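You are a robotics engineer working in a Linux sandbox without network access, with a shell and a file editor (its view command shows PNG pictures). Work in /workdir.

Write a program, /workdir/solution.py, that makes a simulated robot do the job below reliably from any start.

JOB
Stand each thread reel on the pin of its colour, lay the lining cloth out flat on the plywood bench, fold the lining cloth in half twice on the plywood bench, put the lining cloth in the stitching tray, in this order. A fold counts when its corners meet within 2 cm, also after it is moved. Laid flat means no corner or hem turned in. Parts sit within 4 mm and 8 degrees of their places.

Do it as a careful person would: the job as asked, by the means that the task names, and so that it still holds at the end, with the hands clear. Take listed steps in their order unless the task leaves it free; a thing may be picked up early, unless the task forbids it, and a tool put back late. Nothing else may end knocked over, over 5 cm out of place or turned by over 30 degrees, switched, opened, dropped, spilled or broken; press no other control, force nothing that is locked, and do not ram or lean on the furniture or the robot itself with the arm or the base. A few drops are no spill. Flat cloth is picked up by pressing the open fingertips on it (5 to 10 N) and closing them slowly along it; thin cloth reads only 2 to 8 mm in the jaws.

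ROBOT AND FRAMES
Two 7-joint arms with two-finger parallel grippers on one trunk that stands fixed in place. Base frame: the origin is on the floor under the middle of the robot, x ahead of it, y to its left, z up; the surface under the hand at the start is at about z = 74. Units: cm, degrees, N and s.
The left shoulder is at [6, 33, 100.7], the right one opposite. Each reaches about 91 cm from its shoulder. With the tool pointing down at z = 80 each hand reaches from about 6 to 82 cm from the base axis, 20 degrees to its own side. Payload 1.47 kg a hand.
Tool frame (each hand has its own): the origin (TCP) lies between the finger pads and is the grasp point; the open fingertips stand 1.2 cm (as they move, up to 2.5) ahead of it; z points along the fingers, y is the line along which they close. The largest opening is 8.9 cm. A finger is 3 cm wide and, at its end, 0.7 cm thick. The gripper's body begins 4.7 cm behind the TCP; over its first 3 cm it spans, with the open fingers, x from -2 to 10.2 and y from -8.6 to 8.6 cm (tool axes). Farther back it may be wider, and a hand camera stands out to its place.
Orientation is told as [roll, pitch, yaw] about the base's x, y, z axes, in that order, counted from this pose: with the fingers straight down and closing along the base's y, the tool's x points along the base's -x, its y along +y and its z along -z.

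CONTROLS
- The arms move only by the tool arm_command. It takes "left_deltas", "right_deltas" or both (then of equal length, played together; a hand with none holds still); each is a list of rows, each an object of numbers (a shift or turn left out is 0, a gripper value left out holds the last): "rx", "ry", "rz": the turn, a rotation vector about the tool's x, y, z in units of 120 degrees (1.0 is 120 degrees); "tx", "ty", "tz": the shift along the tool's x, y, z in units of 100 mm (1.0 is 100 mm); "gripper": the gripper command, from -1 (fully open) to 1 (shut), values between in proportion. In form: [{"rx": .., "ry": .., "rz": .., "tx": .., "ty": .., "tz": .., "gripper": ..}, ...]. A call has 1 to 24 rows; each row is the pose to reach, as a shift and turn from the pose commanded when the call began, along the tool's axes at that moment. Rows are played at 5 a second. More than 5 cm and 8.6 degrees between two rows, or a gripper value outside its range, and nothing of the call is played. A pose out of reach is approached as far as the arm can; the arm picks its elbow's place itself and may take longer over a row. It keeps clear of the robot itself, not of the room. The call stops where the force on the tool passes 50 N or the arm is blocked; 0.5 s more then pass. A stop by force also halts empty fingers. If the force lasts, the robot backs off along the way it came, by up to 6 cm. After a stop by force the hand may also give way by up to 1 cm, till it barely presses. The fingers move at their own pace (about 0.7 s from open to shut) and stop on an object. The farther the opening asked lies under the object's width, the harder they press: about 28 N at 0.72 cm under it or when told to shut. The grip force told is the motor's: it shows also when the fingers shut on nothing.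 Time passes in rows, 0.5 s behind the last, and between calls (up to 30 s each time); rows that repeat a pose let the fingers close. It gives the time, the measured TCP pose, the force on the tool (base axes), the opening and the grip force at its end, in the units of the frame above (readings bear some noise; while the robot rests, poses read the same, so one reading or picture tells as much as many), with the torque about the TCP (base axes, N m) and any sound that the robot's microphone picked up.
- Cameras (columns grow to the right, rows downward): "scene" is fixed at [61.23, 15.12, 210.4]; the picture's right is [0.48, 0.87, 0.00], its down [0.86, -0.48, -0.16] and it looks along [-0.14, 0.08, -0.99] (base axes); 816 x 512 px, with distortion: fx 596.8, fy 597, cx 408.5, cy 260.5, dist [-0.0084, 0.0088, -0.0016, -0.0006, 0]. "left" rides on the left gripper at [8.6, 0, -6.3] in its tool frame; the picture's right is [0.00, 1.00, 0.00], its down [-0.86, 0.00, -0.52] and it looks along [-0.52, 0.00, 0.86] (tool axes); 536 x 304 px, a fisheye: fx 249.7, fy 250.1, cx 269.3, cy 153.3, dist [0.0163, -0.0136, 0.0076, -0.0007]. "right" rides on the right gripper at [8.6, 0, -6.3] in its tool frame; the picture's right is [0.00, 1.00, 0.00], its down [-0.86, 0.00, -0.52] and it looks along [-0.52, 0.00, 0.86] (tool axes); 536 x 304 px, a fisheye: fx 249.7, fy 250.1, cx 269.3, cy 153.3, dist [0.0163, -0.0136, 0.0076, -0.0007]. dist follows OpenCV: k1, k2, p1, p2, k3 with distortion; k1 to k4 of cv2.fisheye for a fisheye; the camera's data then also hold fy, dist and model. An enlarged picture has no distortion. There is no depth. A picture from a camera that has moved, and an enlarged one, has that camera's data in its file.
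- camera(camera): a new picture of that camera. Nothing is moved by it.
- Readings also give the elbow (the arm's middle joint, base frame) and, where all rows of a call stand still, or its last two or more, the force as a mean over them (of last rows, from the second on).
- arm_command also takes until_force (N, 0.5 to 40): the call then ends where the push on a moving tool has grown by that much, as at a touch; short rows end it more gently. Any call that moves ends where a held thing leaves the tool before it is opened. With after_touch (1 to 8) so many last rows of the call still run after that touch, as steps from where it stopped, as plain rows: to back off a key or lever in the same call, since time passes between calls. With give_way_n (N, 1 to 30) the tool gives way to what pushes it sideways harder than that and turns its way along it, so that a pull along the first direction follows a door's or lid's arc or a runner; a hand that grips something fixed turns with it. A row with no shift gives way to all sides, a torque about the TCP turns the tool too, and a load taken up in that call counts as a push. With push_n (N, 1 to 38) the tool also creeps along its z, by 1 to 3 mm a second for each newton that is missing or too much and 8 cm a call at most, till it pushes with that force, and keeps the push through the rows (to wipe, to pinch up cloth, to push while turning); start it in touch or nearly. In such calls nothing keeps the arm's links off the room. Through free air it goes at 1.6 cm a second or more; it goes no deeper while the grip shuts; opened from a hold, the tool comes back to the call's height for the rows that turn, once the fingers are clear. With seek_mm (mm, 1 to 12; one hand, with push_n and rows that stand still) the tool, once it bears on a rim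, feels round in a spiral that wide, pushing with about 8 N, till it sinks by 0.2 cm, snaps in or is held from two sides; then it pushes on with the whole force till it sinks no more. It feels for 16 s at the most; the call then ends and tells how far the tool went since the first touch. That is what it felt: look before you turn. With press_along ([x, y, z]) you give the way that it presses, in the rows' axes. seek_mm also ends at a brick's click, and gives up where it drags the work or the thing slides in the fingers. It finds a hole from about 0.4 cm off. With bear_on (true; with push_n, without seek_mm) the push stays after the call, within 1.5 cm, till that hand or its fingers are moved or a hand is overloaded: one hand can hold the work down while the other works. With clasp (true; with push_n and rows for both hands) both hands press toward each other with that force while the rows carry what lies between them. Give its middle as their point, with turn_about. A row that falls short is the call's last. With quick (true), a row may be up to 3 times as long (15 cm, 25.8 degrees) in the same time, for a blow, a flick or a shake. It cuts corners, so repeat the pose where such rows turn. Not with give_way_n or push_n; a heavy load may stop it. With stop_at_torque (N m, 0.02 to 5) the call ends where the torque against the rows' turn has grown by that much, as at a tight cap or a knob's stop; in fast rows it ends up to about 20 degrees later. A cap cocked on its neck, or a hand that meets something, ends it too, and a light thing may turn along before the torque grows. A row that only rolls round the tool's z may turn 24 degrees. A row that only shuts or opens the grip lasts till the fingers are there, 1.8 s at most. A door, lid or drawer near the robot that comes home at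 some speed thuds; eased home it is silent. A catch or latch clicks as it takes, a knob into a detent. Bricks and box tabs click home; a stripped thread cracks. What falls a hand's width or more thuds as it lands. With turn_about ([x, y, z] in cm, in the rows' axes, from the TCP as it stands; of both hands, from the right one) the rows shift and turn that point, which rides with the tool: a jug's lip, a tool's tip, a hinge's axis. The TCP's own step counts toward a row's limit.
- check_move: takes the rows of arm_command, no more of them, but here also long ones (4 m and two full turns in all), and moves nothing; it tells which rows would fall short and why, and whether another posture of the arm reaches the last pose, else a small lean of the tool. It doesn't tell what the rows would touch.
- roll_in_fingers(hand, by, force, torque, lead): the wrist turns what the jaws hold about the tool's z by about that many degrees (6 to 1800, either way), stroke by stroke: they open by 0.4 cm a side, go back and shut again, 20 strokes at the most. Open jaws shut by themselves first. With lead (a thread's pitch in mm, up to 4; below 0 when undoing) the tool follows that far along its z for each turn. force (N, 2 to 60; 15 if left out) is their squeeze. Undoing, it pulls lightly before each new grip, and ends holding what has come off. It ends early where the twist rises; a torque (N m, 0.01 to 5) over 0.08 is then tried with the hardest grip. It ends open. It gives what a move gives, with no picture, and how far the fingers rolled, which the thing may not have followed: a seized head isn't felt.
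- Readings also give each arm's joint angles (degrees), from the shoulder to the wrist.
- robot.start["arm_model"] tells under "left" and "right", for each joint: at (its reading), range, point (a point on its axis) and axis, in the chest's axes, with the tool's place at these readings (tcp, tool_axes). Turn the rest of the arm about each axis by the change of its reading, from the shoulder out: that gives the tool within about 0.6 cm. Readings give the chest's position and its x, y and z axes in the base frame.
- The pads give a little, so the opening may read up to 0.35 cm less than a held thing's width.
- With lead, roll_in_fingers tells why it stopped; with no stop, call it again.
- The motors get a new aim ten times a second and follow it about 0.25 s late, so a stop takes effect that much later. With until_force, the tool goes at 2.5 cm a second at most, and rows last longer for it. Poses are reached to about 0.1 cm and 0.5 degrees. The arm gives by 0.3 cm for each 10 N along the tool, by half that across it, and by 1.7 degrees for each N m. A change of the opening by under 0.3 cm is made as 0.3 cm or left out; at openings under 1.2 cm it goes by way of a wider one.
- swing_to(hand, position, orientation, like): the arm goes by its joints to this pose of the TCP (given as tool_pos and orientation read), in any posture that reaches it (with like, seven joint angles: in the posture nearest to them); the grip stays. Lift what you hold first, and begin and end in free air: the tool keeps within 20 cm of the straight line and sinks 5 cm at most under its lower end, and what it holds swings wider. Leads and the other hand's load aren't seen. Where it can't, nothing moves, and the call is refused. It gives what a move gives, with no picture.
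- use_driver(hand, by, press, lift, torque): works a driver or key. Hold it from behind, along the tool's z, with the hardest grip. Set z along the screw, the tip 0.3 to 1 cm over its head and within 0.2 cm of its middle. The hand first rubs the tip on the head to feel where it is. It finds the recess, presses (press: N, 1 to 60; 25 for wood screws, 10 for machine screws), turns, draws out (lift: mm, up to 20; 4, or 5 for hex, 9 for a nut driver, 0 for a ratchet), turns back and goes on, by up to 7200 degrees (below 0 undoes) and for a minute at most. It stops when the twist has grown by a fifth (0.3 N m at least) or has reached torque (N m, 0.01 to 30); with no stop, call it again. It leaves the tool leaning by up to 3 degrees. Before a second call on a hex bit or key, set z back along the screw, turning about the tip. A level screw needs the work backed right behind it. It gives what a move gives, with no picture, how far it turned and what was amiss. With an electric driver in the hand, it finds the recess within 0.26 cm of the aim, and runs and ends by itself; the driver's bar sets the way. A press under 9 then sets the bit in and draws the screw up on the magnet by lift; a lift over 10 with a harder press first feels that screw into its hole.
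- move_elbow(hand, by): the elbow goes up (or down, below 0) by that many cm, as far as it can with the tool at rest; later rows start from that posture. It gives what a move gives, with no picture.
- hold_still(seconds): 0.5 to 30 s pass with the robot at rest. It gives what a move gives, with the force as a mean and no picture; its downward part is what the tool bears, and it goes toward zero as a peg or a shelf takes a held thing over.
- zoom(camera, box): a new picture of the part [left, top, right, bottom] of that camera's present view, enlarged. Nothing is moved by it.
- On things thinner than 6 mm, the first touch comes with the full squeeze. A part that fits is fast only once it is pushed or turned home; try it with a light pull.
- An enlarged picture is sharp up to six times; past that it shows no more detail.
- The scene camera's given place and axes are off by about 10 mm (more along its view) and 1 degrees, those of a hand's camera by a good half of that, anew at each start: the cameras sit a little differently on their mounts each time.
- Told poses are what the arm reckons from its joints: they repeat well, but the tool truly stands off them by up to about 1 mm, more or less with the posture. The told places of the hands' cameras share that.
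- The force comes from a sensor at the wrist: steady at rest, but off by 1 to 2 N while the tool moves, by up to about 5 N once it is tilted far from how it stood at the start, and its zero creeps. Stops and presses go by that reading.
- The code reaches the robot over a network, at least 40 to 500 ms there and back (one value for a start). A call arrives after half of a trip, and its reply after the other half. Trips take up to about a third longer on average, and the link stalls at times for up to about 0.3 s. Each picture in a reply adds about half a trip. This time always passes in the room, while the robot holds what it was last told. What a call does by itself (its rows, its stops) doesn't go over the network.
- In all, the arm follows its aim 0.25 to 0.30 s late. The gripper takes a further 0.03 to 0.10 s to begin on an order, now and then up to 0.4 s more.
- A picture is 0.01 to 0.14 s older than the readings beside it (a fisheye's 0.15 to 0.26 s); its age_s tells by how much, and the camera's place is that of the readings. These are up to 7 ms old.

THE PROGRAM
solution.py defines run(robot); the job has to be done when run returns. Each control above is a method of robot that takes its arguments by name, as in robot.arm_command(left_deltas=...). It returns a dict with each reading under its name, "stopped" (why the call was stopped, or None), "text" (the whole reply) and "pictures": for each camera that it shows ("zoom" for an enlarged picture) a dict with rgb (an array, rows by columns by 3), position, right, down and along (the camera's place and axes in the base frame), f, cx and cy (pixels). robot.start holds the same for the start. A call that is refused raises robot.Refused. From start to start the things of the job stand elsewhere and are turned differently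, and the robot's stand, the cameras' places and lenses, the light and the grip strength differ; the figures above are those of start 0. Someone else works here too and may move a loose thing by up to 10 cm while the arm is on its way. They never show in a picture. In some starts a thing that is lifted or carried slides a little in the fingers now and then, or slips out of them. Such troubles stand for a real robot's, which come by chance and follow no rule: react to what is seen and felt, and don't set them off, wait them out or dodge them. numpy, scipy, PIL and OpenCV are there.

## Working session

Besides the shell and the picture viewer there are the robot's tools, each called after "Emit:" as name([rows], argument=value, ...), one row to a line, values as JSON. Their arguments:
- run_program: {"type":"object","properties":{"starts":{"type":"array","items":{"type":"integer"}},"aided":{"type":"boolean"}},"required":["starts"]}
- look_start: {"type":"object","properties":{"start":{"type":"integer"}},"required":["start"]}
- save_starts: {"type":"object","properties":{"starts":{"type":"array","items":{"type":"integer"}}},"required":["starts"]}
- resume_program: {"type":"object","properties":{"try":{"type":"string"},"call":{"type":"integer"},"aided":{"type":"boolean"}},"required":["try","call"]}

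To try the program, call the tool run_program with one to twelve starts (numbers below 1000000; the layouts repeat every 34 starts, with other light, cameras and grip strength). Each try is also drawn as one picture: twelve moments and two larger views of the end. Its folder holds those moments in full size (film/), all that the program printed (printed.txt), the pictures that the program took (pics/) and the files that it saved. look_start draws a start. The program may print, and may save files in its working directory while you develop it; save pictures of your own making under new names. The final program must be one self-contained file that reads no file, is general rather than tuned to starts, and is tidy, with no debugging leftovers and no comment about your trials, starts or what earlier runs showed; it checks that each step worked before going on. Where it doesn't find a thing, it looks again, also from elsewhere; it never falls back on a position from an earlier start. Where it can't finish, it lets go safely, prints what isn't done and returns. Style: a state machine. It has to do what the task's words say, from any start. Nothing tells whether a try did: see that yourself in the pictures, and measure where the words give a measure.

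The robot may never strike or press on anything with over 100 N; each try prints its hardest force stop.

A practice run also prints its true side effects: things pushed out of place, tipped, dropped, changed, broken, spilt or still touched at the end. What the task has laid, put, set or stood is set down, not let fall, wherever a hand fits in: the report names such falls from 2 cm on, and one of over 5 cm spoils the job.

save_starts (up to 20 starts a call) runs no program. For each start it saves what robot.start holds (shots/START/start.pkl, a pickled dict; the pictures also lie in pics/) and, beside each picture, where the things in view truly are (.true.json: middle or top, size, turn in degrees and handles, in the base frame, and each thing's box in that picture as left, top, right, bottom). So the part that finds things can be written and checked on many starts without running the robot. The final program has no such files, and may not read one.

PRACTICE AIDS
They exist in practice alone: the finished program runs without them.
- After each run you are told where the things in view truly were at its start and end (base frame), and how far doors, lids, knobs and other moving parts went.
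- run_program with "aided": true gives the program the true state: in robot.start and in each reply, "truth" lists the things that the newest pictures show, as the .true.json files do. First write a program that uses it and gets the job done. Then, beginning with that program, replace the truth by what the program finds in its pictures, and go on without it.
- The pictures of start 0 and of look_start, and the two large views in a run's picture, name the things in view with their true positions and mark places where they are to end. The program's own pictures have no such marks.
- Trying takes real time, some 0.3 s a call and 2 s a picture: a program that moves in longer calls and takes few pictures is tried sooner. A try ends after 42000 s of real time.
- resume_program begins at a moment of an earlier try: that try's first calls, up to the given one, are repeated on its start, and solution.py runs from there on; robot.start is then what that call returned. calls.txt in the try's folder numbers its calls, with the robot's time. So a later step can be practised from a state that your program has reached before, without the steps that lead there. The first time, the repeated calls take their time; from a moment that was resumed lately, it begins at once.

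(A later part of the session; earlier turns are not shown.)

Emit:
run_program(starts=[0,4,7,23,27,32,5,28,1,12,18,33], aided=true)

```text
start 0: the program ran to its end; ended at 830 s after 279 calls; force stops 0; side effects: lining is still touched; picture: runs/089_start0/film.png
truly, at the start (base frame, cm): stitching tray middle [53.3, 0.9, 76.7], turned -153.0 degrees; thread reel middle [54.4, 77.3, 76.8], turned -40.0 degrees; thread reel middle [28.7, 57.0, 76.8], turned -42.0 degrees; thread reel middle [39.7, 68.0, 77.7], turned -96.0 degrees; thread reel middle [45.8, 67.3, 77.7], turned -96.0 degrees; thread reel middle [29.0, 50.9, 76.8], turned 16.0 degrees; lining cloth middle [47.6, 37.5, 76.3], its own corners [[54.3, 44.1, 74.9], [58.1, 34.3, 74.6], [41.0, 28.3, 74.1], [37.5, 48.6, 74.1]], 26% lying open; plywood bench top [59.5, 30.7, 74.0], turned -90.0 degrees; stitching tray top [51.8, 4.0, 74.5], turned -153.0 degrees; reel board middle [39.7, 68.0, 74.4], turned -96.0 degrees
truly, at the end (base frame, cm): stitching tray middle [53.4, 0.9, 76.7], turned -153.0 degrees; thread reel middle [54.4, 77.3, 76.8], turned -40.0 degrees; thread reel middle [40.1, 78.6, 76.8], turned -50.0 degrees; thread reel middle [39.7, 68.0, 77.7], turned -96.0 degrees; thread reel middle [45.8, 67.3, 77.7], turned -96.0 degrees; thread reel middle [46.0, 78.5, 76.8], turned -2.0 degrees; lining cloth middle [74.9, 44.5, 107.8], its own corners [[70.9, 63.5, 92.6], [70.9, 29.8, 87.1], [76.5, 29.2, 117.8], [73.9, 58.0, 120.4]], 13% lying open; plywood bench top [59.5, 30.7, 74.0], turned -90.0 degrees; stitching tray top [51.8, 4.0, 74.5], turned -153.0 degrees
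WATCHDOG

start 4: the program ran to its end; ended at 1093 s after 488 calls; force stops 1, the hardest at 50 N; side effects: none; picture: runs/089_start4/film.png
truly, at the start (base frame, cm): stitching tray middle [66.6, -16.8, 76.7], turned -94.0 degrees; thread reel middle [37.7, 42.6, 77.7], turned 61.0 degrees; thread reel middle [55.8, 32.0, 76.8], turned -131.0 degrees; thread reel middle [46.5, 45.0, 77.7], turned -87.0 degrees; thread reel middle [52.6, 45.4, 77.7], turned -87.0 degrees; thread reel middle [42.5, 25.7, 76.8], turned -59.0 degrees; lining cloth middle [50.4, 11.6, 76.1], its own corners [[56.4, 17.8, 74.1], [61.0, 7.3, 74.1], [47.2, 0.1, 74.1], [38.3, 22.3, 74.1]], 28% lying open; plywood bench top [64.5, 5.7, 74.0], turned -90.0 degrees; stitching tray top [63.1, -16.5, 74.5], turned -94.0 degrees; reel board middle [46.5, 45.0, 74.4], turned -87.0 degrees
truly, at the end (base frame, cm): stitching tray middle [66.6, -16.8, 76.7], turned -94.0 degrees; thread reel middle [37.7, 42.6, 77.7], turned 61.0 degrees; thread reel middle [57.9, 55.0, 76.8], turned -103.0 degrees; thread reel middle [46.5, 45.0, 77.7], turned -87.0 degrees; thread reel middle [52.6, 45.4, 77.7], turned -87.0 degrees; thread reel middle [51.8, 55.0, 76.8], turned -113.0 degrees; lining cloth middle [47.0, 19.6, 74.1], its own corners [[65.6, 41.5, 74.5], [28.5, 40.7, 74.1], [28.5, -1.9, 74.1], [64.3, -0.1, 76.6]], 99% lying open; plywood bench top [64.5, 5.7, 74.0], turned -90.0 degrees; stitching tray top [63.1, -16.5, 74.5], turned -94.0 degrees; reel board middle [46.5, 45.0, 74.4], turned -87.0 degrees
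WATCHDOG

start 7: the program ran to its end; ended at 1266 s after 569 calls; force stops 0; side effects: lining is still touched; picture: runs/089_start7/film.png
truly, at the start (base frame, cm): stitching tray middle [50.9, -32.0, 76.7], turned -96.0 degrees; thread reel middle [53.3, 10.6, 76.8], turned -10.0 degrees; thread reel middle [49.4, 16.3, 76.8], turned 171.0 degrees; thread reel middle [39.7, 31.9, 77.7], turned -94.0 degrees; thread reel middle [45.9, 31.5, 77.7], turned -94.0 degrees; thread reel middle [33.1, 11.2, 76.8], turned 82.0 degrees; lining cloth middle [45.4, -3.4, 76.1], its own corners [[51.3, 2.8, 74.1], [56.0, -7.7, 74.1], [42.2, -14.9, 74.1], [33.3, 7.3, 74.1]], 28% lying open; plywood bench top [59.5, -9.3, 74.0], turned -90.0 degrees; stitching tray top [47.4, -31.7, 74.5], turned -96.0 degrees; reel board middle [39.7, 31.9, 74.4], turned -94.0 degrees
truly, at the end (base frame, cm): stitching tray middle [51.0, -30.7, 76.7], turned -92.0 degrees; thread reel middle [64.1, 41.9, 76.8], turned -45.0 degrees; thread reel middle [57.7, 41.4, 76.8], turned 6.0 degrees; thread reel middle [39.7, 32.0, 77.7], turned -94.0 degrees; thread reel middle [45.9, 31.6, 77.7], turned -94.0 degrees; thread reel middle [52.4, 41.7, 76.8], turned -41.0 degrees; lining cloth middle [45.9, 7.2, 74.2], its own corners [[69.3, -5.0, 74.2], [64.0, 25.3, 74.1], [22.9, 22.7, 74.1], [28.4, -8.6, 75.3]], 90% lying open; plywood bench top [59.5, -9.3, 74.0], turned -90.0 degrees; stitching tray top [47.5, -30.6, 74.5], turned -92.0 degrees; reel board middle [39.7, 32.0, 74.4], turned -94.0 degrees
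WATCHDOG

start 23: the program ran to its end; ended at 1105 s after 493 calls; force stops 0; side effects: none; picture: runs/089_start23/film.png
truly, at the start (base frame, cm): stitching tray middle [47.6, -37.9, 76.7], turned 155.0 degrees; thread reel middle [36.5, 14.1, 76.8], turned 87.0 degrees; thread reel middle [39.1, 41.6, 76.8], turned -109.0 degrees; thread reel middle [37.5, 28.8, 77.7], turned -84.0 degrees; thread reel middle [43.7, 29.4, 77.7], turned -84.0 degrees; thread reel middle [29.3, 10.7, 76.8], turned -163.0 degrees; lining cloth middle [50.7, -0.7, 76.5], its own corners [[53.3, 4.3, 74.1], [61.0, -3.1, 77.4], [48.3, -11.1, 74.1], [40.4, 6.6, 74.1]], 23% lying open; plywood bench top [59.5, -9.3, 74.0], turned -90.0 degrees; stitching tray top [49.1, -34.8, 74.5], turned 155.0 degrees; reel board middle [37.5, 28.8, 74.4], turned -84.0 degrees
truly, at the end (base frame, cm): stitching tray middle [47.6, -37.9, 76.7], turned 154.0 degrees; thread reel middle [63.8, 38.9, 76.8], turned 119.0 degrees; thread reel middle [39.1, 41.6, 76.8], turned -109.0 degrees; thread reel middle [39.1, 25.7, 77.7], turned -72.0 degrees; thread reel middle [45.0, 27.6, 77.7], turned -72.0 degrees; thread reel middle [58.1, 39.0, 76.8], turned -106.0 degrees; lining cloth middle [45.4, 1.7, 74.2], its own corners [[23.9, 20.2, 74.1], [24.6, -16.6, 74.1], [67.0, -16.8, 74.6], [66.7, 20.1, 74.2]], 98% lying open; plywood bench top [59.5, -9.3, 74.0], turned -90.0 degrees; stitching tray top [49.1, -34.8, 74.5], turned 154.0 degrees; reel board middle [39.2, 25.8, 74.4], turned -72.0 degrees
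WATCHDOG

start 27: the program ran to its end; ended at 906 s after 356 calls; force stops 0; side effects: none; picture: runs/089_start27/film.png
truly, at the start (base frame, cm): stitching tray middle [54.3, -25.5, 76.7], turned 89.0 degrees; thread reel middle [73.7, 18.9, 76.8], turned 48.0 degrees; thread reel middle [53.7, 38.5, 77.7], turned -91.0 degrees; thread reel middle [42.4, 36.6, 77.7], turned -89.0 degrees; thread reel middle [48.6, 36.7, 77.7], turned -89.0 degrees; thread reel middle [41.0, 18.2, 76.8], turned 39.0 degrees; lining cloth middle [51.2, 4.2, 76.5], its own corners [[57.8, 8.7, 74.1], [61.4, 0.6, 74.1], [49.0, -6.3, 74.1], [39.9, 9.8, 74.1]], 25% lying open; plywood bench top [64.5, -4.3, 74.0], turned -90.0 degrees; stitching tray top [57.8, -25.6, 74.5], turned 89.0 degrees; reel board middle [42.4, 36.6, 74.4], turned -89.0 degrees
truly, at the end (base frame, cm): stitching tray middle [54.3, -25.5, 76.7], turned 89.0 degrees; thread reel middle [63.7, 46.5, 76.8], turned 74.0 degrees; thread reel middle [53.7, 38.7, 77.7], turned -92.0 degrees; thread reel middle [42.4, 36.9, 77.7], turned -90.0 degrees; thread reel middle [48.6, 36.9, 77.7], turned -90.0 degrees; thread reel middle [57.8, 46.4, 76.8], turned 79.0 degrees; lining cloth middle [55.7, -26.6, 75.1], its own corners [[65.3, -35.4, 74.8], [66.5, -34.9, 74.7], [66.9, -34.2, 74.7], [65.2, -35.5, 74.7]], 25% lying open; plywood bench top [64.5, -4.3, 74.0], turned -90.0 degrees; stitching tray top [57.8, -25.6, 74.5], turned 89.0 degrees; reel board middle [42.4, 37.0, 74.4], turned -90.0 degrees
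WATCHDOG

start 32: the program ran to its end; ended at 1113 s after 450 calls; force stops 1, the hardest at 83 N; side effects: none; picture: runs/089_start32/film.png
truly, at the start (base frame, cm): stitching tray middle [53.0, -10.6, 76.7], turned 7.0 degrees; thread reel middle [38.1, 61.0, 76.8], turned -121.0 degrees; thread reel middle [36.0, 69.9, 76.8], turned 132.0 degrees; thread reel middle [47.3, 54.0, 77.7], turned -86.0 degrees; thread reel middle [53.5, 54.4, 77.7], turned -86.0 degrees; thread reel middle [64.6, 64.7, 76.8], turned -42.0 degrees; lining cloth middle [45.6, 24.1, 76.3], its own corners [[49.5, 28.9, 74.1], [55.7, 19.3, 74.1], [38.7, 12.8, 74.1], [34.6, 36.5, 74.1]], 29% lying open; plywood bench top [64.5, 15.7, 74.0], turned -90.0 degrees; stitching tray top [53.5, -14.0, 74.5], turned 7.0 degrees; reel board middle [47.3, 54.0, 74.4], turned -86.0 degrees
truly, at the end (base frame, cm): stitching tray middle [53.0, -10.6, 76.7], turned 7.0 degrees; thread reel middle [38.1, 61.0, 76.8], turned -121.0 degrees; thread reel middle [36.0, 69.9, 76.8], turned 132.0 degrees; thread reel middle [47.3, 54.3, 77.7], turned -87.0 degrees; thread reel middle [53.5, 54.6, 77.7], turned -87.0 degrees; thread reel middle [64.6, 64.7, 76.8], turned -42.0 degrees; lining cloth middle [50.5, 28.5, 74.1], its own corners [[72.4, 10.2, 74.1], [71.5, 47.0, 74.1], [28.6, 46.8, 74.8], [30.0, 11.3, 75.0]], 98% lying open; plywood bench top [64.5, 15.7, 74.0], turned -90.0 degrees; stitching tray top [53.5, -14.0, 74.5], turned 7.0 degrees
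WATCHDOG

start 5: the program ran to its end; ended at 1218 s after 477 calls; force stops 0; side effects: lining is still touched; picture: runs/089_start5/film.png
truly, at the start (base frame, cm): stitching tray middle [68.5, -28.2, 76.7], turned 44.0 degrees; thread reel middle [35.5, 30.8, 76.8], turned 74.0 degrees; thread reel middle [36.1, 47.2, 76.8], turned -54.0 degrees; thread reel middle [39.4, 39.8, 77.7], turned -88.0 degrees; thread reel middle [45.6, 40.0, 77.7], turned -88.0 degrees; thread reel middle [61.4, 52.7, 76.8], turned -126.0 degrees; lining cloth middle [45.8, 9.6, 76.3], its own corners [[49.3, 15.0, 74.0], [56.6, 4.3, 74.1], [45.1, 0.0, 74.1], [36.5, 19.4, 74.1]], 27% lying open; plywood bench top [59.5, 0.7, 74.0], turned -90.0 degrees; stitching tray top [70.9, -30.7, 74.5], turned 44.0 degrees; reel board middle [39.4, 39.8, 74.4], turned -88.0 degrees
truly, at the end (base frame, cm): stitching tray middle [68.5, -28.2, 76.7], turned 44.0 degrees; thread reel middle [46.0, 50.6, 76.8], turned 101.0 degrees; thread reel middle [36.1, 47.2, 76.8], turned -54.0 degrees; thread reel middle [39.4, 39.8, 77.7], turned -88.0 degrees; thread reel middle [45.6, 40.0, 77.7], turned -88.0 degrees; thread reel middle [61.4, 52.7, 76.8], turned -126.0 degrees; lining cloth middle [36.1, 11.6, 74.5], its own corners [[20.7, 32.6, 77.0], [52.8, 31.5, 75.4], [54.9, -10.0, 74.1], [21.0, -10.0, 77.1]], 92% lying open; plywood bench top [59.5, 0.7, 74.0], turned -90.0 degrees; stitching tray top [70.9, -30.7, 74.5], turned 44.0 degrees; reel board middle [39.4, 39.8, 74.4], turned -88.0 degrees
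WATCHDOG

start 28: the program ran to its end; ended at 1140 s after 491 calls; force stops 1, the hardest at 64 N; side effects: lining is still touched; picture: runs/089_start28/film.png
truly, at the start (base frame, cm): stitching tray middle [60.8, -24.4, 76.7], turned 76.0 degrees; thread reel middle [31.4, 54.4, 76.8], turned 98.0 degrees; thread reel middle [39.3, 52.7, 76.8], turned -177.0 degrees; thread reel middle [41.7, 43.9, 77.7], turned -97.0 degrees; thread reel middle [47.8, 43.1, 77.7], turned -97.0 degrees; thread reel middle [37.2, 31.0, 76.9], turned 173.0 degrees; lining cloth middle [48.1, 18.3, 76.2], its own corners [[55.2, 21.2, 75.4], [56.7, 10.6, 74.1], [41.1, 3.8, 74.1], [39.9, 28.4, 74.3]], 29% lying open; plywood bench top [59.5, 5.7, 74.0], turned -90.0 degrees; stitching tray top [64.2, -25.2, 74.5], turned 76.0 degrees; reel board middle [41.7, 43.9, 74.4], turned -97.0 degrees
truly, at the end (base frame, cm): stitching tray middle [60.8, -24.4, 76.7], turned 76.0 degrees; thread reel middle [31.4, 54.4, 76.8], turned 98.0 degrees; thread reel middle [39.3, 52.7, 76.8], turned -177.0 degrees; thread reel middle [41.7, 43.8, 77.7], turned -97.0 degrees; thread reel middle [47.8, 43.1, 77.7], turned -97.0 degrees; thread reel middle [51.9, 54.0, 76.8], turned 88.0 degrees; lining cloth middle [40.7, 18.6, 74.8], its own corners [[29.5, 35.7, 76.1], [29.2, 37.2, 74.1], [28.4, -4.5, 75.0], [59.7, 10.2, 75.4]], 58% lying open; plywood bench top [59.5, 5.7, 74.0], turned -90.0 degrees; stitching tray top [64.2, -25.2, 74.5], turned 76.0 degrees; reel board middle [41.7, 43.8, 74.4], turned -97.0 degrees
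WATCHDOG

start 1: the program ran to its end; ended at 1211 s after 528 calls; force stops 0; side effects: none; picture: runs/089_start1/film.png
truly, at the start (base frame, cm): stitching tray middle [49.8, -31.4, 76.7], turned 142.0 degrees; thread reel middle [60.0, 44.4, 76.8], turned 102.0 degrees; thread reel middle [37.0, 21.7, 76.8], turned 14.0 degrees; thread reel middle [39.5, 40.7, 77.7], turned -90.0 degrees; thread reel middle [45.7, 40.7, 77.7], turned -90.0 degrees; thread reel middle [28.6, 26.9, 76.8], turned -53.0 degrees; lining cloth middle [42.3, 7.8, 76.5], its own corners [[47.6, 14.5, 75.9], [52.7, 5.0, 77.3], [40.4, -3.3, 74.1], [28.0, 16.1, 74.1]], 26% lying open; plywood bench top [59.5, 0.7, 74.0], turned -90.0 degrees; stitching tray top [51.9, -28.6, 74.5], turned 142.0 degrees; reel board middle [39.5, 40.7, 74.4], turned -90.0 degrees
truly, at the end (base frame, cm): stitching tray middle [49.8, -31.4, 76.7], turned 142.0 degrees; thread reel middle [60.0, 44.4, 76.8], turned 102.0 degrees; thread reel middle [58.0, 51.0, 76.8], turned 118.0 degrees; thread reel middle [39.5, 40.7, 77.7], turned -90.0 degrees; thread reel middle [45.7, 40.7, 77.7], turned -90.0 degrees; thread reel middle [51.9, 51.0, 76.8], turned 98.0 degrees; lining cloth middle [37.8, 15.8, 74.0], its own corners [[20.0, -3.2, 74.6], [17.9, 31.0, 71.7], [58.3, 35.7, 74.1], [60.0, -1.2, 74.1]], 94% lying open; plywood bench top [59.5, 0.7, 74.0], turned -90.0 degrees; stitching tray top [51.9, -28.6, 74.5], turned 142.0 degrees; reel board middle [39.5, 40.7, 74.4], turned -90.0 degrees
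WATCHDOG

start 12: the program ran to its end; ended at 1165 s after 434 calls; force stops 0; side effects: lining is still touched; picture: runs/089_start12/film.png
truly, at the start (base frame, cm): stitching tray middle [72.5, -31.7, 76.7], turned 169.0 degrees; thread reel middle [52.7, 17.9, 76.8], turned 156.0 degrees; thread reel middle [46.8, 21.6, 76.8], turned 67.0 degrees; thread reel middle [42.5, 38.3, 77.7], turned -102.0 degrees; thread reel middle [48.5, 37.0, 77.7], turned -102.0 degrees; thread reel middle [36.3, 42.1, 77.7], turned -136.0 degrees; lining cloth middle [50.1, -1.8, 76.1], its own corners [[54.4, 3.2, 74.1], [59.9, -4.1, 77.0], [45.2, -12.0, 74.0], [39.7, 7.4, 74.1]], 28% lying open; plywood bench top [64.5, -4.2, 74.0], turned -90.0 degrees; stitching tray top [73.2, -28.3, 74.5], turned 169.0 degrees; reel board middle [42.5, 38.3, 74.4], turned -102.0 degrees
truly, at the end (base frame, cm): stitching tray middle [72.5, -31.7, 76.7], turned 169.0 degrees; thread reel middle [58.0, 47.9, 76.8], turned -35.0 degrees; thread reel middle [52.1, 47.9, 76.8], turned 100.0 degrees; thread reel middle [42.5, 38.3, 77.7], turned -102.0 degrees; thread reel middle [48.5, 37.0, 77.7], turned -102.0 degrees; thread reel middle [36.3, 42.1, 77.7], turned -136.0 degrees; lining cloth middle [22.4, -0.6, 86.3], its own corners [[23.3, -19.7, 76.6], [23.3, 17.8, 76.3], [23.1, 18.4, 76.2], [23.0, -19.1, 76.7]], 10% lying open; plywood bench top [64.5, -4.2, 74.0], turned -90.0 degrees; stitching tray top [73.2, -28.3, 74.5], turned 169.0 degrees; reel board middle [42.5, 38.3, 74.4], turned -102.0 degrees
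WATCHDOG

start 18: the program ran to its end; ended at 1117 s after 461 calls; force stops 0; side effects: lining is still touched; picture: runs/089_start18/film.png
truly, at the start (base frame, cm): stitching tray middle [63.0, -32.4, 76.7], turned 63.0 degrees; thread reel middle [65.7, 44.2, 76.8], turned 161.0 degrees; thread reel middle [74.5, 21.3, 76.8], turned -153.0 degrees; thread reel middle [46.4, 32.8, 77.7], turned -87.0 degrees; thread reel middle [52.6, 33.1, 77.7], turned -87.0 degrees; thread reel middle [32.4, 41.5, 76.8], turned 93.0 degrees; lining cloth middle [48.5, 6.9, 76.3], its own corners [[52.6, 10.3, 74.2], [58.0, 1.7, 74.9], [42.6, -6.4, 74.1], [35.9, 17.3, 74.0]], 27% lying open; plywood bench top [64.5, -4.2, 74.0], turned -90.0 degrees; stitching tray top [66.2, -34.0, 74.5], turned 63.0 degrees; reel board middle [46.4, 32.8, 74.4], turned -87.0 degrees
truly, at the end (base frame, cm): stitching tray middle [63.0, -32.4, 76.7], turned 63.0 degrees; thread reel middle [65.7, 44.2, 76.8], turned 161.0 degrees; thread reel middle [52.1, 43.0, 76.8], turned -131.0 degrees; thread reel middle [47.7, 28.9, 77.7], turned -76.0 degrees; thread reel middle [53.7, 30.4, 77.7], turned -76.0 degrees; thread reel middle [32.4, 41.5, 76.8], turned 93.0 degrees; lining cloth middle [41.2, 5.8, 74.2], its own corners [[59.8, 26.6, 75.2], [23.7, 26.6, 72.3], [24.0, -16.0, 72.3], [59.3, -14.5, 76.8]], 94% lying open; plywood bench top [64.5, -4.2, 74.0], turned -90.0 degrees; stitching tray top [66.2, -34.0, 74.5], turned 63.0 degrees; reel board middle [47.8, 28.9, 74.4], turned -76.0 degrees
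WATCHDOG

start 33: the program ran to its end; ended at 484 s after 200 calls; force stops 0; side effects: none; picture: runs/089_start33/film.png
truly, at the start (base frame, cm): stitching tray middle [59.1, -24.3, 76.7], turned -105.0 degrees; thread reel middle [55.9, 34.4, 76.8], turned 70.0 degrees; thread reel middle [50.3, 24.8, 76.8], turned 132.0 degrees; thread reel middle [43.2, 47.3, 77.7], turned -92.0 degrees; thread reel middle [49.4, 47.1, 77.7], turned -92.0 degrees; thread reel middle [37.8, 49.0, 77.7], turned -62.0 degrees; lining cloth middle [48.5, 7.5, 76.4], its own corners [[52.5, 12.1, 74.1], [59.2, 2.1, 74.1], [46.4, 1.8, 74.1], [38.9, 18.9, 74.1]], 23% lying open; plywood bench top [64.5, 5.7, 74.0], turned -90.0 degrees; stitching tray top [55.7, -23.4, 74.5], turned -105.0 degrees; reel board middle [43.2, 47.3, 74.4], turned -92.0 degrees
truly, at the end (base frame, cm): stitching tray middle [59.1, -24.3, 76.7], turned -105.0 degrees; thread reel middle [57.9, 57.5, 76.8], turned 78.0 degrees; thread reel middle [52.0, 57.5, 76.8], turned 156.0 degrees; thread reel middle [43.2, 47.3, 77.7], turned -92.0 degrees; thread reel middle [49.4, 47.1, 77.7], turned -92.0 degrees; thread reel middle [37.8, 49.0, 77.7], turned -62.0 degrees; lining cloth middle [52.4, -22.0, 75.0], its own corners [[63.0, -13.6, 75.0], [62.5, -12.9, 75.0], [62.4, -13.5, 75.1], [63.7, -14.4, 74.7]], 26% lying open; plywood bench top [64.5, 5.7, 74.0], turned -90.0 degrees; stitching tray top [55.7, -23.4, 74.5], turned -105.0 degrees; reel board middle [43.2, 47.3, 74.4], turned -92.0 degrees
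WATCHDOG
```

```bash
cd /workdir; python dev/seq.py 089 | cut -c1-1100
```

```text
0 [#42 398] L [#62 1147] L [#82 1028] L !stopped in row 6 (left hand): th rec La [#104 370] L [#127 801] L [#147 1077] L [#167 1264] L [#187 1233] L [#207 968] L [#227 1294] L [#247 1301] L [#267 1214] L
1 [#44 386] L [#62 1178] L [#82 1491 m4.2] B [#91 1552 m1.6] pat [#122 1556 m1.6] L [#143 1519 m2.6] B [#157 1601 m0.6] pat [#189 1601 m0.6] F1 w0.18 w0.18 [#206 816 m0.8 S0.7] F2 w0.22 [#218 786 m1.2 S1.0] F2 w0.55 [#231 408 m1.4 S1.9] pe [#243 419 m1.8 S1.8] L [#262 921] L [#280 1219] L [#301 1475] L [#321 1501 m2.5] B [#333 1592 m1.8] pat [#365 1597 m1.5] L [#386 1500 m3.9] B [#400 1609 m1.5] pat [#432 1608 m1.4] L [#452 1503 m2.7] B [#465 1601 m1.6] pat [#497 1604 m1.5] Li !stopped in row 3 (right hand): t rec [#513 1542] L
4 [#50 428] L [#70 1545 m2.9] L [#90 1541 m1.5] B [#103 1610 m0.5] pat [#128 1610 m0.6] L [#148 1588 m1.4] pat [#180 1614 m0.9] F1 w0.26 w0.26 [#198 823 m0.6 S0.9] F2 w0.26 [#210 803 m0.7 S1.0] F2 w0.29 [#222 781 m1.5 S0.6] L [#240 963 m4.7 S10.9] L [#260 1567 m1.7] B [#273 1628 m0.6] pat [#308 1629 m0.6] F1 w0.19 w0.19 [#324 818 m1.0 S0.4] F2 w0.45 [#337 412 m0.8 S1.1] pe [#349 413 m0.9 S1.1] P L [#363 295] L [#387 613] L [#408 863] L [#428 1518 m3.1] L [#448 1487 m3.1] B [#459 1578 m2.1] L [#479 1531 m1.9] B
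5 [#32 408] L [#52 985] L [#71 1163] L [#89 1534 m2.2] B [#102 1602 m1.5] pat [#138 1609 m0.8] F1 w0.19 w0.19 [#155 812 m0.6 S0.6] F2 w0.19 [#167 784 m1.0 S3.0] F2 w0.19 [#179 773 m1.7 S2.6] L [#197 945 m3.7 S7.3] L [#215 1614 m1.0] pat [#250 1619 m0.7] F1 w0.4 w0.15 [#267 810 m1.5 S2.0] L [#285 934 m4.0 S10.3] L [#303 1540 m2.2] L [#323 1498 m2.6] B [#332 1503 m3.1] L [#352 1510 m3.1] B [#365 1620 m1.8] pat [#397 1621 m1.4] L [#415 1566 m1.6] B [#428 1620 m1.5] pat [#463 1621 m1.5] L
7 [#114 425] L [#132 976] L [#152 1408 m3.9] L [#171 1411 m4.3] L [#190 1464 m4.3] B [#201 1588 m1.0] pat [#229 1591 m0.8] F1 w0.21 w0.0 [#243 1551 m1.0] F1 w0.21 w0.21 [#258 802 m0.9 S0.8] F2 w0.49 [#272 403 m0.3 S1.6] pe [#274 403 m0.3 S1.6] P L [#293 694] L [#313 1399] L [#333 1418 m4.8] L [#352 1563 m1.7] pat [#391 1577 m1.4] L [#410 1504 m3.9] B [#421 1541 m2.1] L [#441 1462 m4.4] B [#452 1610 m1.6] pat [#491 1609 m1.5] L [#509 1337] B [#522 1597 m1.7] pat [#561 1598 m1.6] Li
12 [#43 429] L [#62 1130] L [#80 1565 m1.2] pat [#105 1569 m0.9] F1 w0.21 w0.21 [#121 801 m0.7 S0.8] F2 w0.23 [#135 768 m2.4 S1.3] L [#152 815 m3.1 S7.3] L [#170 947] L [#191 1596 m0.5] pat [#228 1600 m0.4] F1 w0.39 w0.21 [#245 811 m1.4 S1.7] F2 w0.21 [#259 787 m0.9 S1.7] F2 w0.39 [#272 412 m0.8 S2.1] pe [#286 413 m0.9 S1.4] P [#295 380 m1.5 S1.7] L [#314 621] L !stopped in row 5 (right hand): t rec La [#333 599] Li !stopped in row 4 (right hand): t rec [#351 593] L [#370 1178] L [#389 1601 m0.6] pat [#426 1606 m0.3] F1 w0.21 w0.21
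18 [#32 425] L [#50 1513 m2.0] L [#74 1394 m4.0] B [#85 1541 m2.6] L [#104 1543 m1.8] B [#116 1619 m0.5] pat [#153 1620 m0.5] F1 w0.2 w0.4 [#169 809 m1.3 S0.9] F2 w0.6 [#182 411 m0.6 S1.0] pe [#194 411 m0.7 S0.8] P [#203 401 m0.6 S1.5] P T w0.4 [#222 459] Li !stopped in row 1 (right hand): t rec [#239 453] L [#255 639 m4.2 S12.8] L [#274 852] L [#293 664] L [#312 1332] L [#332 1589 m1.4] pat [#368 1579 m1.4] L [#386 1546 m2.2] B [#398 1579 m1.4] pat [#436 1582 m1.6] L [#456 1528 m1.9] B
23 [#46 353] L [#64 1153] L [#83 1492 m2.0] B [#94 1540 m2.6] L [#114 1531 m1.9] B [#126 1601 m0.7] pat [#160 1604 m0.7] F1 w0.0 w0.0 [#175 1586 m0.7] F1 w0.2 w0.2 [#190 811 m0.7 S0.9] F2 w0.43 [#204 412 m0.4 S1.6] pe [#216 414 m0.6 S1.1] P [#225 357 m3.5 S1.0] L [#241 413] L [#260 386] L [#280 720] L [#300 1204] L [#324 1433 m4.0] B [#334 1498 m3.7] L [#353 1522 m3.1] B [#364 1599 m0.9] pat [#390 1599 m0.9] L [#411 1525 m1.9] B [#422 1588 m1.3] pat [#449 1589 m1.2] L [#468 1553 m2.0] B [#479 1595 m1.3] pat
27 [#44 390] L [#63 653] L [#83 1529 m2.8] L [#103 1533 m1.8] B [#115 1615 m0.6] pat [#143 1616 m0.4] F1 w0.19 w0.19 [#159 818 m1.4 S0.6] L [#177 771 m3.5 S8.8] L [#195 739] L [#217 1463 m3.1] L [#237 1604 m0.7] pat [#275 1617 m0.5] F1 w0.19 w0.19 [#292 820 m0.8 S0.9] F2 w0.45 [#305 405 m0.5 S0.9] pe [#317 404 m0.6 S0.9] P [#326 409 m0.5 S0.9] P T w0.48 [#345 403 m1.6 S2.2] pt DONE
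28 [#32 446] L [#52 1338] L [#73 1523 m2.8] B [#86 1600 m0.8] pat [#120 1600 m0.8] F1 w0.26 w0.26 [#136 797 m0.5 S6.6] F2 w0.35 [#150 400 m1.1 S5.9] pe [#162 401 m1.1 S2.7] L [#181 536] L [#200 745] L [#220 1223] L [#242 1500 m3.7] B [#254 1597 m1.8] pat [#286 1600 m1.7] L [#307 1523 m2.5] B [#321 1607 m1.7] pat !stopped in row 9 (left hand): th rec [#356 1615 m1.7] L [#377 1520 m3.1] B [#390 1613 m0.5] pat [#421 1614 m0.4] F1 w0.19 w0.19 [#437 815 m0.5 S0.5] F2 w0.19 [#449 785 m1.5 S0.9] L [#466 734] L [#484 911] Li
32 [#23 443] L [#43 1296] L [#63 1255] L [#83 1127] L [#103 1229] L [#123 1465] B [#137 1612 m0.9] pat [#172 1610 m0.8] F1 w0.18 w0.18 [#191 816 m0.5 S0.8] F2 w0.52 [#204 413 m0.5 S1.2] pe [#216 414 m0.6 S1.1] P [#225 392 m1.2 S1.5] P T w1.18 [#236 385 m1.9 S2.1] L [#256 679] L [#277 1453 m3.6] L [#299 1386 m4.5] B [#310 1343] L [#332 1525 m3.4] B [#345 1603 m1.2] pat !stopped in row 9 (left hand): th rec [#372 1606 m1.2] L [#394 1576 m1.5] B [#404 1530 m2.9] L [#426 1527 m2.8] B [#437 1576 m1.1] pat
33 [#44 343] L [#62 1161] L [#87 1556 m1.1] pat [#119 1569 m0.8] F1 w0.17 w0.21 [#135 799 m0.9 S0.5] F2 w0.66 [#148 406 m0.6 S1.4] pe [#160 408 m0.7 S1.7] P [#171 404 m0.7 S1.7] P T w0.32 [#189 403 m1.0 S1.9] pt DONE
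```

```bash
cd /workdir/dev; python lk.py 089 1#122 1#365 1#432 1#497 5#397 5#463 7#391 7#491 7#561 18#368 18#436 23#390 23#449 28#286 28#356 32#372 4#128 32#437 size=280 cols=6; cd ..; for s in 1:122 1:365 1:432 1:497 5:397 5:463 7:391 7:491 7:561 18:368 18:436 23:390 23:449 28:286 28:356 32:372 4:128 32:437; do grep -h "LOOK #${s#*:} " runs/089_start${s%:*}/log.txt | sed -E 's/folds.*stuck [0-9]+//' | cut -c3-200; done
```

```text
LOOK #122 area 1556 sides [36.69 42.17 37.42 41.43] uneven 1.3  (0.97, [[26.7, 34.2, 75.1], [63.4, 31.9, 74.1], [58.9, -11.4, 74.1], [23.2, -6.9, 74.4]])
LOOK #365 area 1597 sides [42.81 37.   42.77 37.28] uneven 1.5  (0.99, [[23.1, 34.8, 74.7], [58.4, 33.9, 74.1], [61.4, -7.1, 74.1], [24.3, -7.7, 74.3]])
LOOK #432 area 1608 sides [37.01 43.08 37.21 43.16] uneven 1.5  (1.0, [[66.3, 36.1, 74.4], [66.3, 0.5, 74.1], [25.0, -3.6, 74.1], [23.1, 33.6, 74.3]])
LOOK #497 area 1604 sides [43.08 37.01 42.62 37.44] uneven 1.5  (0.99, [[60.9, -7.6, 74.7], [25.5, -6.1, 74.6], [23.3, 35.4, 74.1], [60.6, 35.4, 74.3]])
LOOK #397 area 1621 sides [37.32 43.06 37.16 43.54] uneven 1.4  (1.0, [[66.5, 33.4, 74.1], [66.0, -2.5, 75.4], [24.7, -5.9, 74.3], [23.4, 31.3, 74.5]])
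LOOK #463 area 1621 sides [37.21 43.08 37.2  43.6 ] uneven 1.5  (1.0, [[66.6, 35.4, 74.1], [68.1, -0.3, 75.4], [27.0, -6.0, 74.1], [23.4, 31.3, 74.1]])
LOOK #391 area 1577 sides [42.89 37.2  42.8  36.02] uneven 1.5  (0.99, [[26.1, 23.3, 74.7], [27.9, -10.9, 74.1], [69.0, -13.7, 74.1], [69.2, 23.5, 74.6]])
LOOK #491 area 1609 sides [43.25 36.78 43.26 37.26] uneven 1.5  (1.0, [[66.2, -16.0, 74.1], [66.1, 19.5, 74.1], [24.7, 23.6, 74.1], [23.7, -13.1, 74.2]])
LOOK #561 area 1598 sides [37.01 43.51 36.67 42.85] uneven 1.6  (0.99, [[69.7, -9.3, 74.1], [64.6, 25.7, 74.1], [23.4, 23.5, 74.1], [26.7, -13.0, 74.1]])
LOOK #368 area 1579 sides [36.75 42.93 36.86 42.51] uneven 1.4  (0.98, [[73.3, -11.0, 75.7], [70.2, 25.5, 74.2], [27.6, 22.1, 74.3], [31.3, -15.2, 74.2]])
LOOK #436 area 1582 sides [36.63 43.07 36.84 42.83] uneven 1.6  (0.97, [[72.8, -12.5, 75.4], [71.3, 24.5, 74.2], [28.2, 22.5, 74.1], [30.2, -14.4, 74.5]])
LOOK #390 area 1599 sides [43.11 36.22 43.6  37.12] uneven 0.9  (0.99, [[65.6, -18.5, 74.1], [67.4, 17.9, 74.1], [24.3, 19.6, 75.5], [23.6, -17.4, 74.9]])
LOOK #449 area 1589 sides [37.25 41.77 37.34 42.97] uneven 1.1  (0.98, [[23.5, -18.8, 74.1], [59.5, -18.6, 74.1], [60.9, 24.2, 74.6], [24.1, 24.0, 75.0]])
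LOOK #286 area 1600 sides [37.26 42.64 37.07 43.1 ] uneven 1.7  (1.0, [[60.5, -7.1, 74.3], [23.7, -3.8, 74.1], [26.9, 38.5, 74.1], [61.9, 33.9, 74.1]])
LOOK #356 area 1615 sides [42.81 37.15 43.43 37.4 ] uneven 1.7  (1.0, [[23.0, -1.7, 74.1], [23.0, 35.4, 74.1], [66.4, 34.6, 74.1], [64.1, -0.7, 74.1]])
LOOK #372 area 1606 sides [36.87 43.13 37.14 43.22] uneven 1.2  (1.0, [[28.5, 47.0, 74.1], [30.8, 10.0, 74.1], [73.7, 11.8, 74.7], [70.8, 47.7, 75.2]])
LOOK #128 area 1610 sides [42.69 37.46 42.81 37.42] uneven 0.6  (0.99, [[65.7, -1.1, 74.6], [28.4, -1.3, 74.1], [29.2, 40.7, 76.1], [65.7, 41.7, 74.1]])
LOOK #437 area 1576 sides [36.06 43.1  36.49 43.3 ] uneven 1.1  (0.98, [[72.5, 10.2, 74.1], [71.5, 47.0, 74.1], [28.6, 46.8, 74.8], [30.3, 11.5, 75.4]])
```

View /workdir/tmp/a.png

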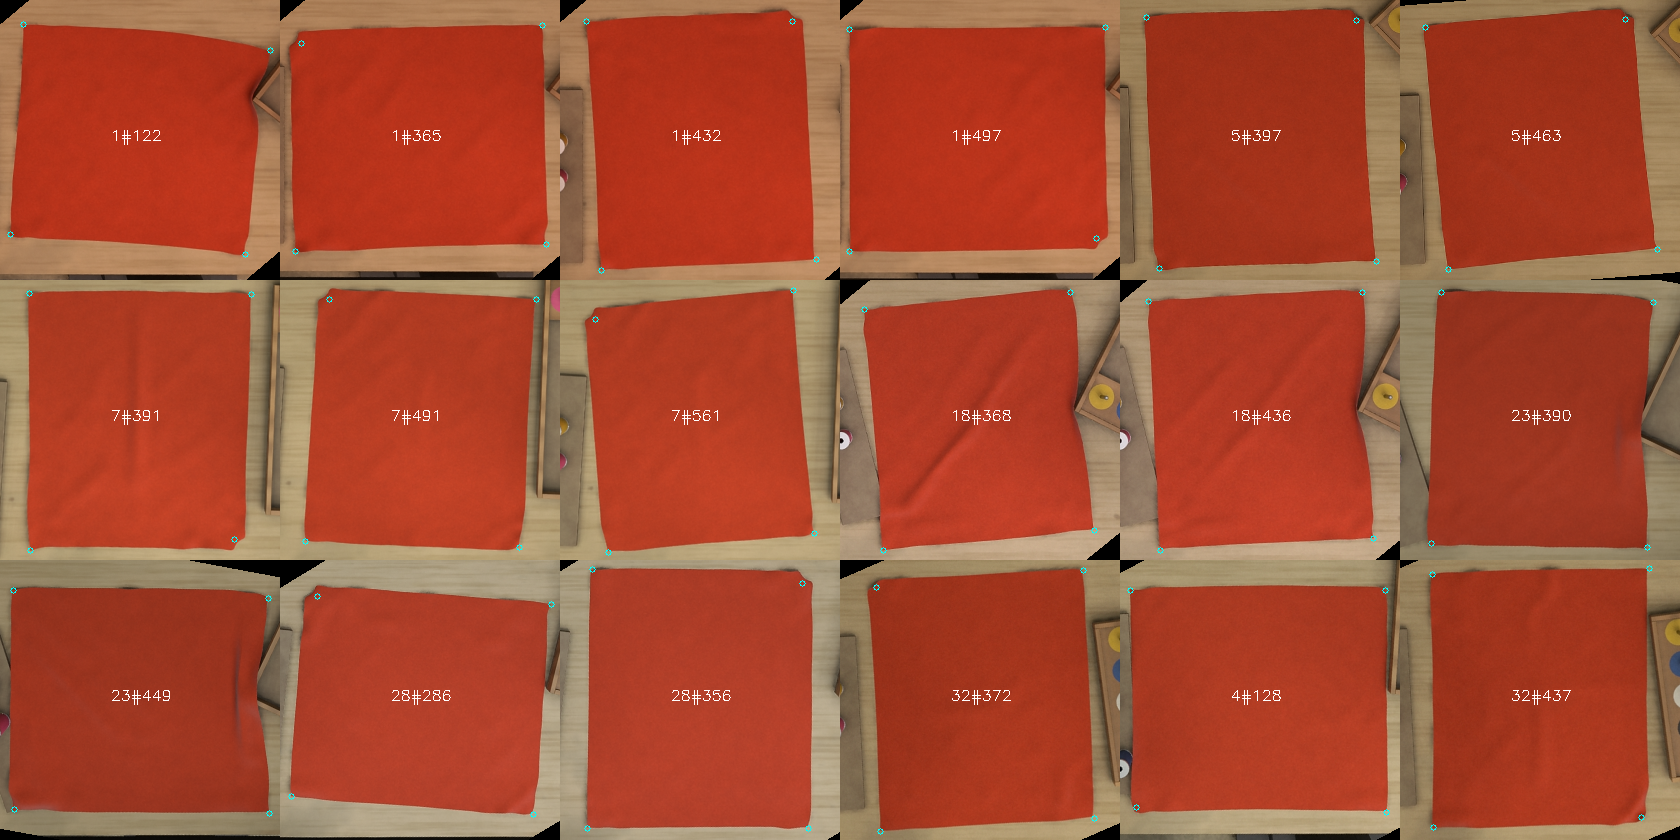

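```bash
cd /workdir/dev; python lk.py 089 1#262 1#280 1#301 1#321 1#333 1#386 5#285 5#303 5#323 5#332 5#352 5#365 7#293 7#313 7#333 7#352 7#410 7#421 28#181 28#200 28#220 28#242 28#254 28#390 size=280 cols=6; cd ..; grep -h "PINCH\|LOOK #\|TRAIL" runs/089_start28/log.txt | sed -E 's/sides.*stuck [0-9]+//' | cut -c3-170 | sed -n '/#162/,/#421/p'
```

```text
LOOK #162 area 401  (0.26, [[21.1, -4.7, 74.1], [21.2, -4.4, 74.2], [22.0, -6.1, 74.5], [22.8, -3.5, 74.5]])
PINCH right spot [24.38 -1.79] in 93 ridge True open 5.0 F 10.0 h3 lean [0. 0.] -> w 0.29
PINCH left spot [35.47 12.73] in 180 ridge True open 5.0 F 10.0 h90 lean [0. 0.] -> w 0.48
TRAIL hands 2 dir -4 run 55 right [70.2   4.64 77.33] h88 l[13. 27.] hung h88 l[12. 21.] left [71.61 24.78 76.5 ] h86 l[0. 0.] hung h86 l[-39.  16.]
LOOK #181 area 536  (0.35, [[45.6, 30.3, 74.3], [45.1, 27.5, 75.4], [72.2, 4.3, 74.1], [70.1, 4.7, 74.6]])
PINCH right spot [72.12  8.38] in 66 ridge False open 5.5 F 10.0 h-24 lean [ 26. -11.] -> w 0.26
PINCH left spot [49.02 28.96] in 45 ridge False open 5.5 F 10.0 h135 lean [-0.  0.] -> w 0.29
TRAIL hands 2 dir 176 run 45 right [29.6  -2.66 77.01] h-94 l[ -1. -20.] hung h-94 l[38. -5.] left [32.39 37.24 76.75] h86 l[-14.  -2.] hung h86 l[28. -2.]
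LOOK #200 area 745  (0.46, [[54.6, 22.4, 75.5], [31.2, 39.0, 77.1], [51.8, 6.4, 74.1], [29.7, -2.6, 76.1]])
PINCH right spot [52.22 19.83] in -170 ridge False open 5.5 F 10.0 h-80 lean [-1.  7.] -> w 0.29
PINCH left spot [30.64 34.73] in -111 ridge False open 5.5 F 10.0 h159 lean [-0.  0.] -> w 0.29
TRAIL hands 2 dir 180 run 51 right [31.    1.21 77.05] h-130 l[ 0. 20.] hung h-130 l[49. 42.] left [31.   29.79 76.72] h90 l[-14.   2.] hung h90 l[40. -0.]
LOOK #220 area 1223  (0.76, [[28.2, 3.5, 76.0], [28.1, 30.5, 75.8], [68.6, 28.9, 74.1], [63.4, 5.1, 74.9]])
PINCH right spot [30.39 26.66] in -77 ridge False open 5.5 F 10.0 h13 lean [-7. -2.] -> w 0.26
PINCH left spot [65.83 25.14] in -97 ridge False open 5.5 F 10.0 h-7 lean [ 7. -1.] -> w 0.19
TRAIL hands 2 dir 176 run 51 right [19.74  0.38 76.5 ] h86 l[0. 0.] hung h86 l[33. 15.] left [22.25 36.21 77.  ] h86 l[-27.  -5.] hung h86 l[27. -6.]
LOOK #242 area 1500  (0.96, [[52.1, -7.0, 74.2], [18.5, -2.8, 70.7], [18.8, 38.5, 73.5], [53.6, 34.0, 74.1]])
LOOK #254 area 1597  (0.99, [[60.4, -7.2, 74.3], [23.8, -3.2, 74.1], [26.9, 38.5, 74.1], [61.9, 33.6, 74.1]])
LOOK #286 area 1600  (1.0, [[60.5, -7.1, 74.3], [23.7, -3.8, 74.1], [26.9, 38.5, 74.1], [61.9, 33.9, 74.1]])
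PINCH right spot [57.46 -2.64] in 127 ridge False open 5.5 F 10.0 h37 lean [-6. -4.] -> w 0.16
PINCH left spot [26.4   0.33] in 82 ridge False open 5.5 F 10.0 h-8 lean [ 0. -0.] -> w 0.19
TRAIL hands 2 dir 180 run 51 right [21.    0.55 76.5 ] h-50 l[0. 0.] hung h-50 l[37. 19.] left [21.   32.45 76.85] h-90 l[-28.   1.] hung h-90 l[26.  1.]
LOOK #307 area 1523  (0.96, [[18.2, -2.0, 71.8], [18.9, 34.1, 72.0], [60.0, 33.9, 74.1], [57.7, -1.3, 74.1]])
LOOK #321 area 1607  (1.0, [[23.7, -2.3, 74.1], [23.9, 34.5, 74.1], [67.3, 33.7, 74.1], [64.8, -1.3, 74.1]])
LOOK #356 area 1615  (1.0, [[23.0, -1.7, 74.1], [23.0, 35.4, 74.1], [66.4, 34.6, 74.1], [64.1, -0.7, 74.1]])
PINCH right spot [62.06  1.7 ] in 89 ridge False open 5.5 F 10.0 h-1 lean [ 0. -0.] -> w 0.19
PINCH left spot [25.49  2.41] in 86 ridge False open 5.5 F 10.0 h-4 lean [ 0. -0.] -> w 0.19
TRAIL hands 2 dir 176 run 45 right [19.73  0.26 76.5 ] h-94 l[0. 0.] hung h-94 l[16.  8.] left [22.25 36.33 77.22] h-94 l[-41.  -8.] hung h-94 l[13. -8.]
LOOK #377 area 1520  (0.97, [[18.5, 39.1, 74.0], [55.7, 37.2, 74.1], [52.9, -6.0, 74.1], [19.7, -2.4, 70.7]])
LOOK #390 area 1613  (1.0, [[26.4, 39.3, 74.1], [63.6, 37.0, 74.1], [60.8, -6.0, 74.1], [23.6, -3.6, 74.1]])
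LOOK #421 area 1614  (1.0, [[26.4, 39.4, 74.1], [63.6, 37.0, 74.1], [60.9, -6.0, 74.1], [23.5, -3.6, 74.1]])
```

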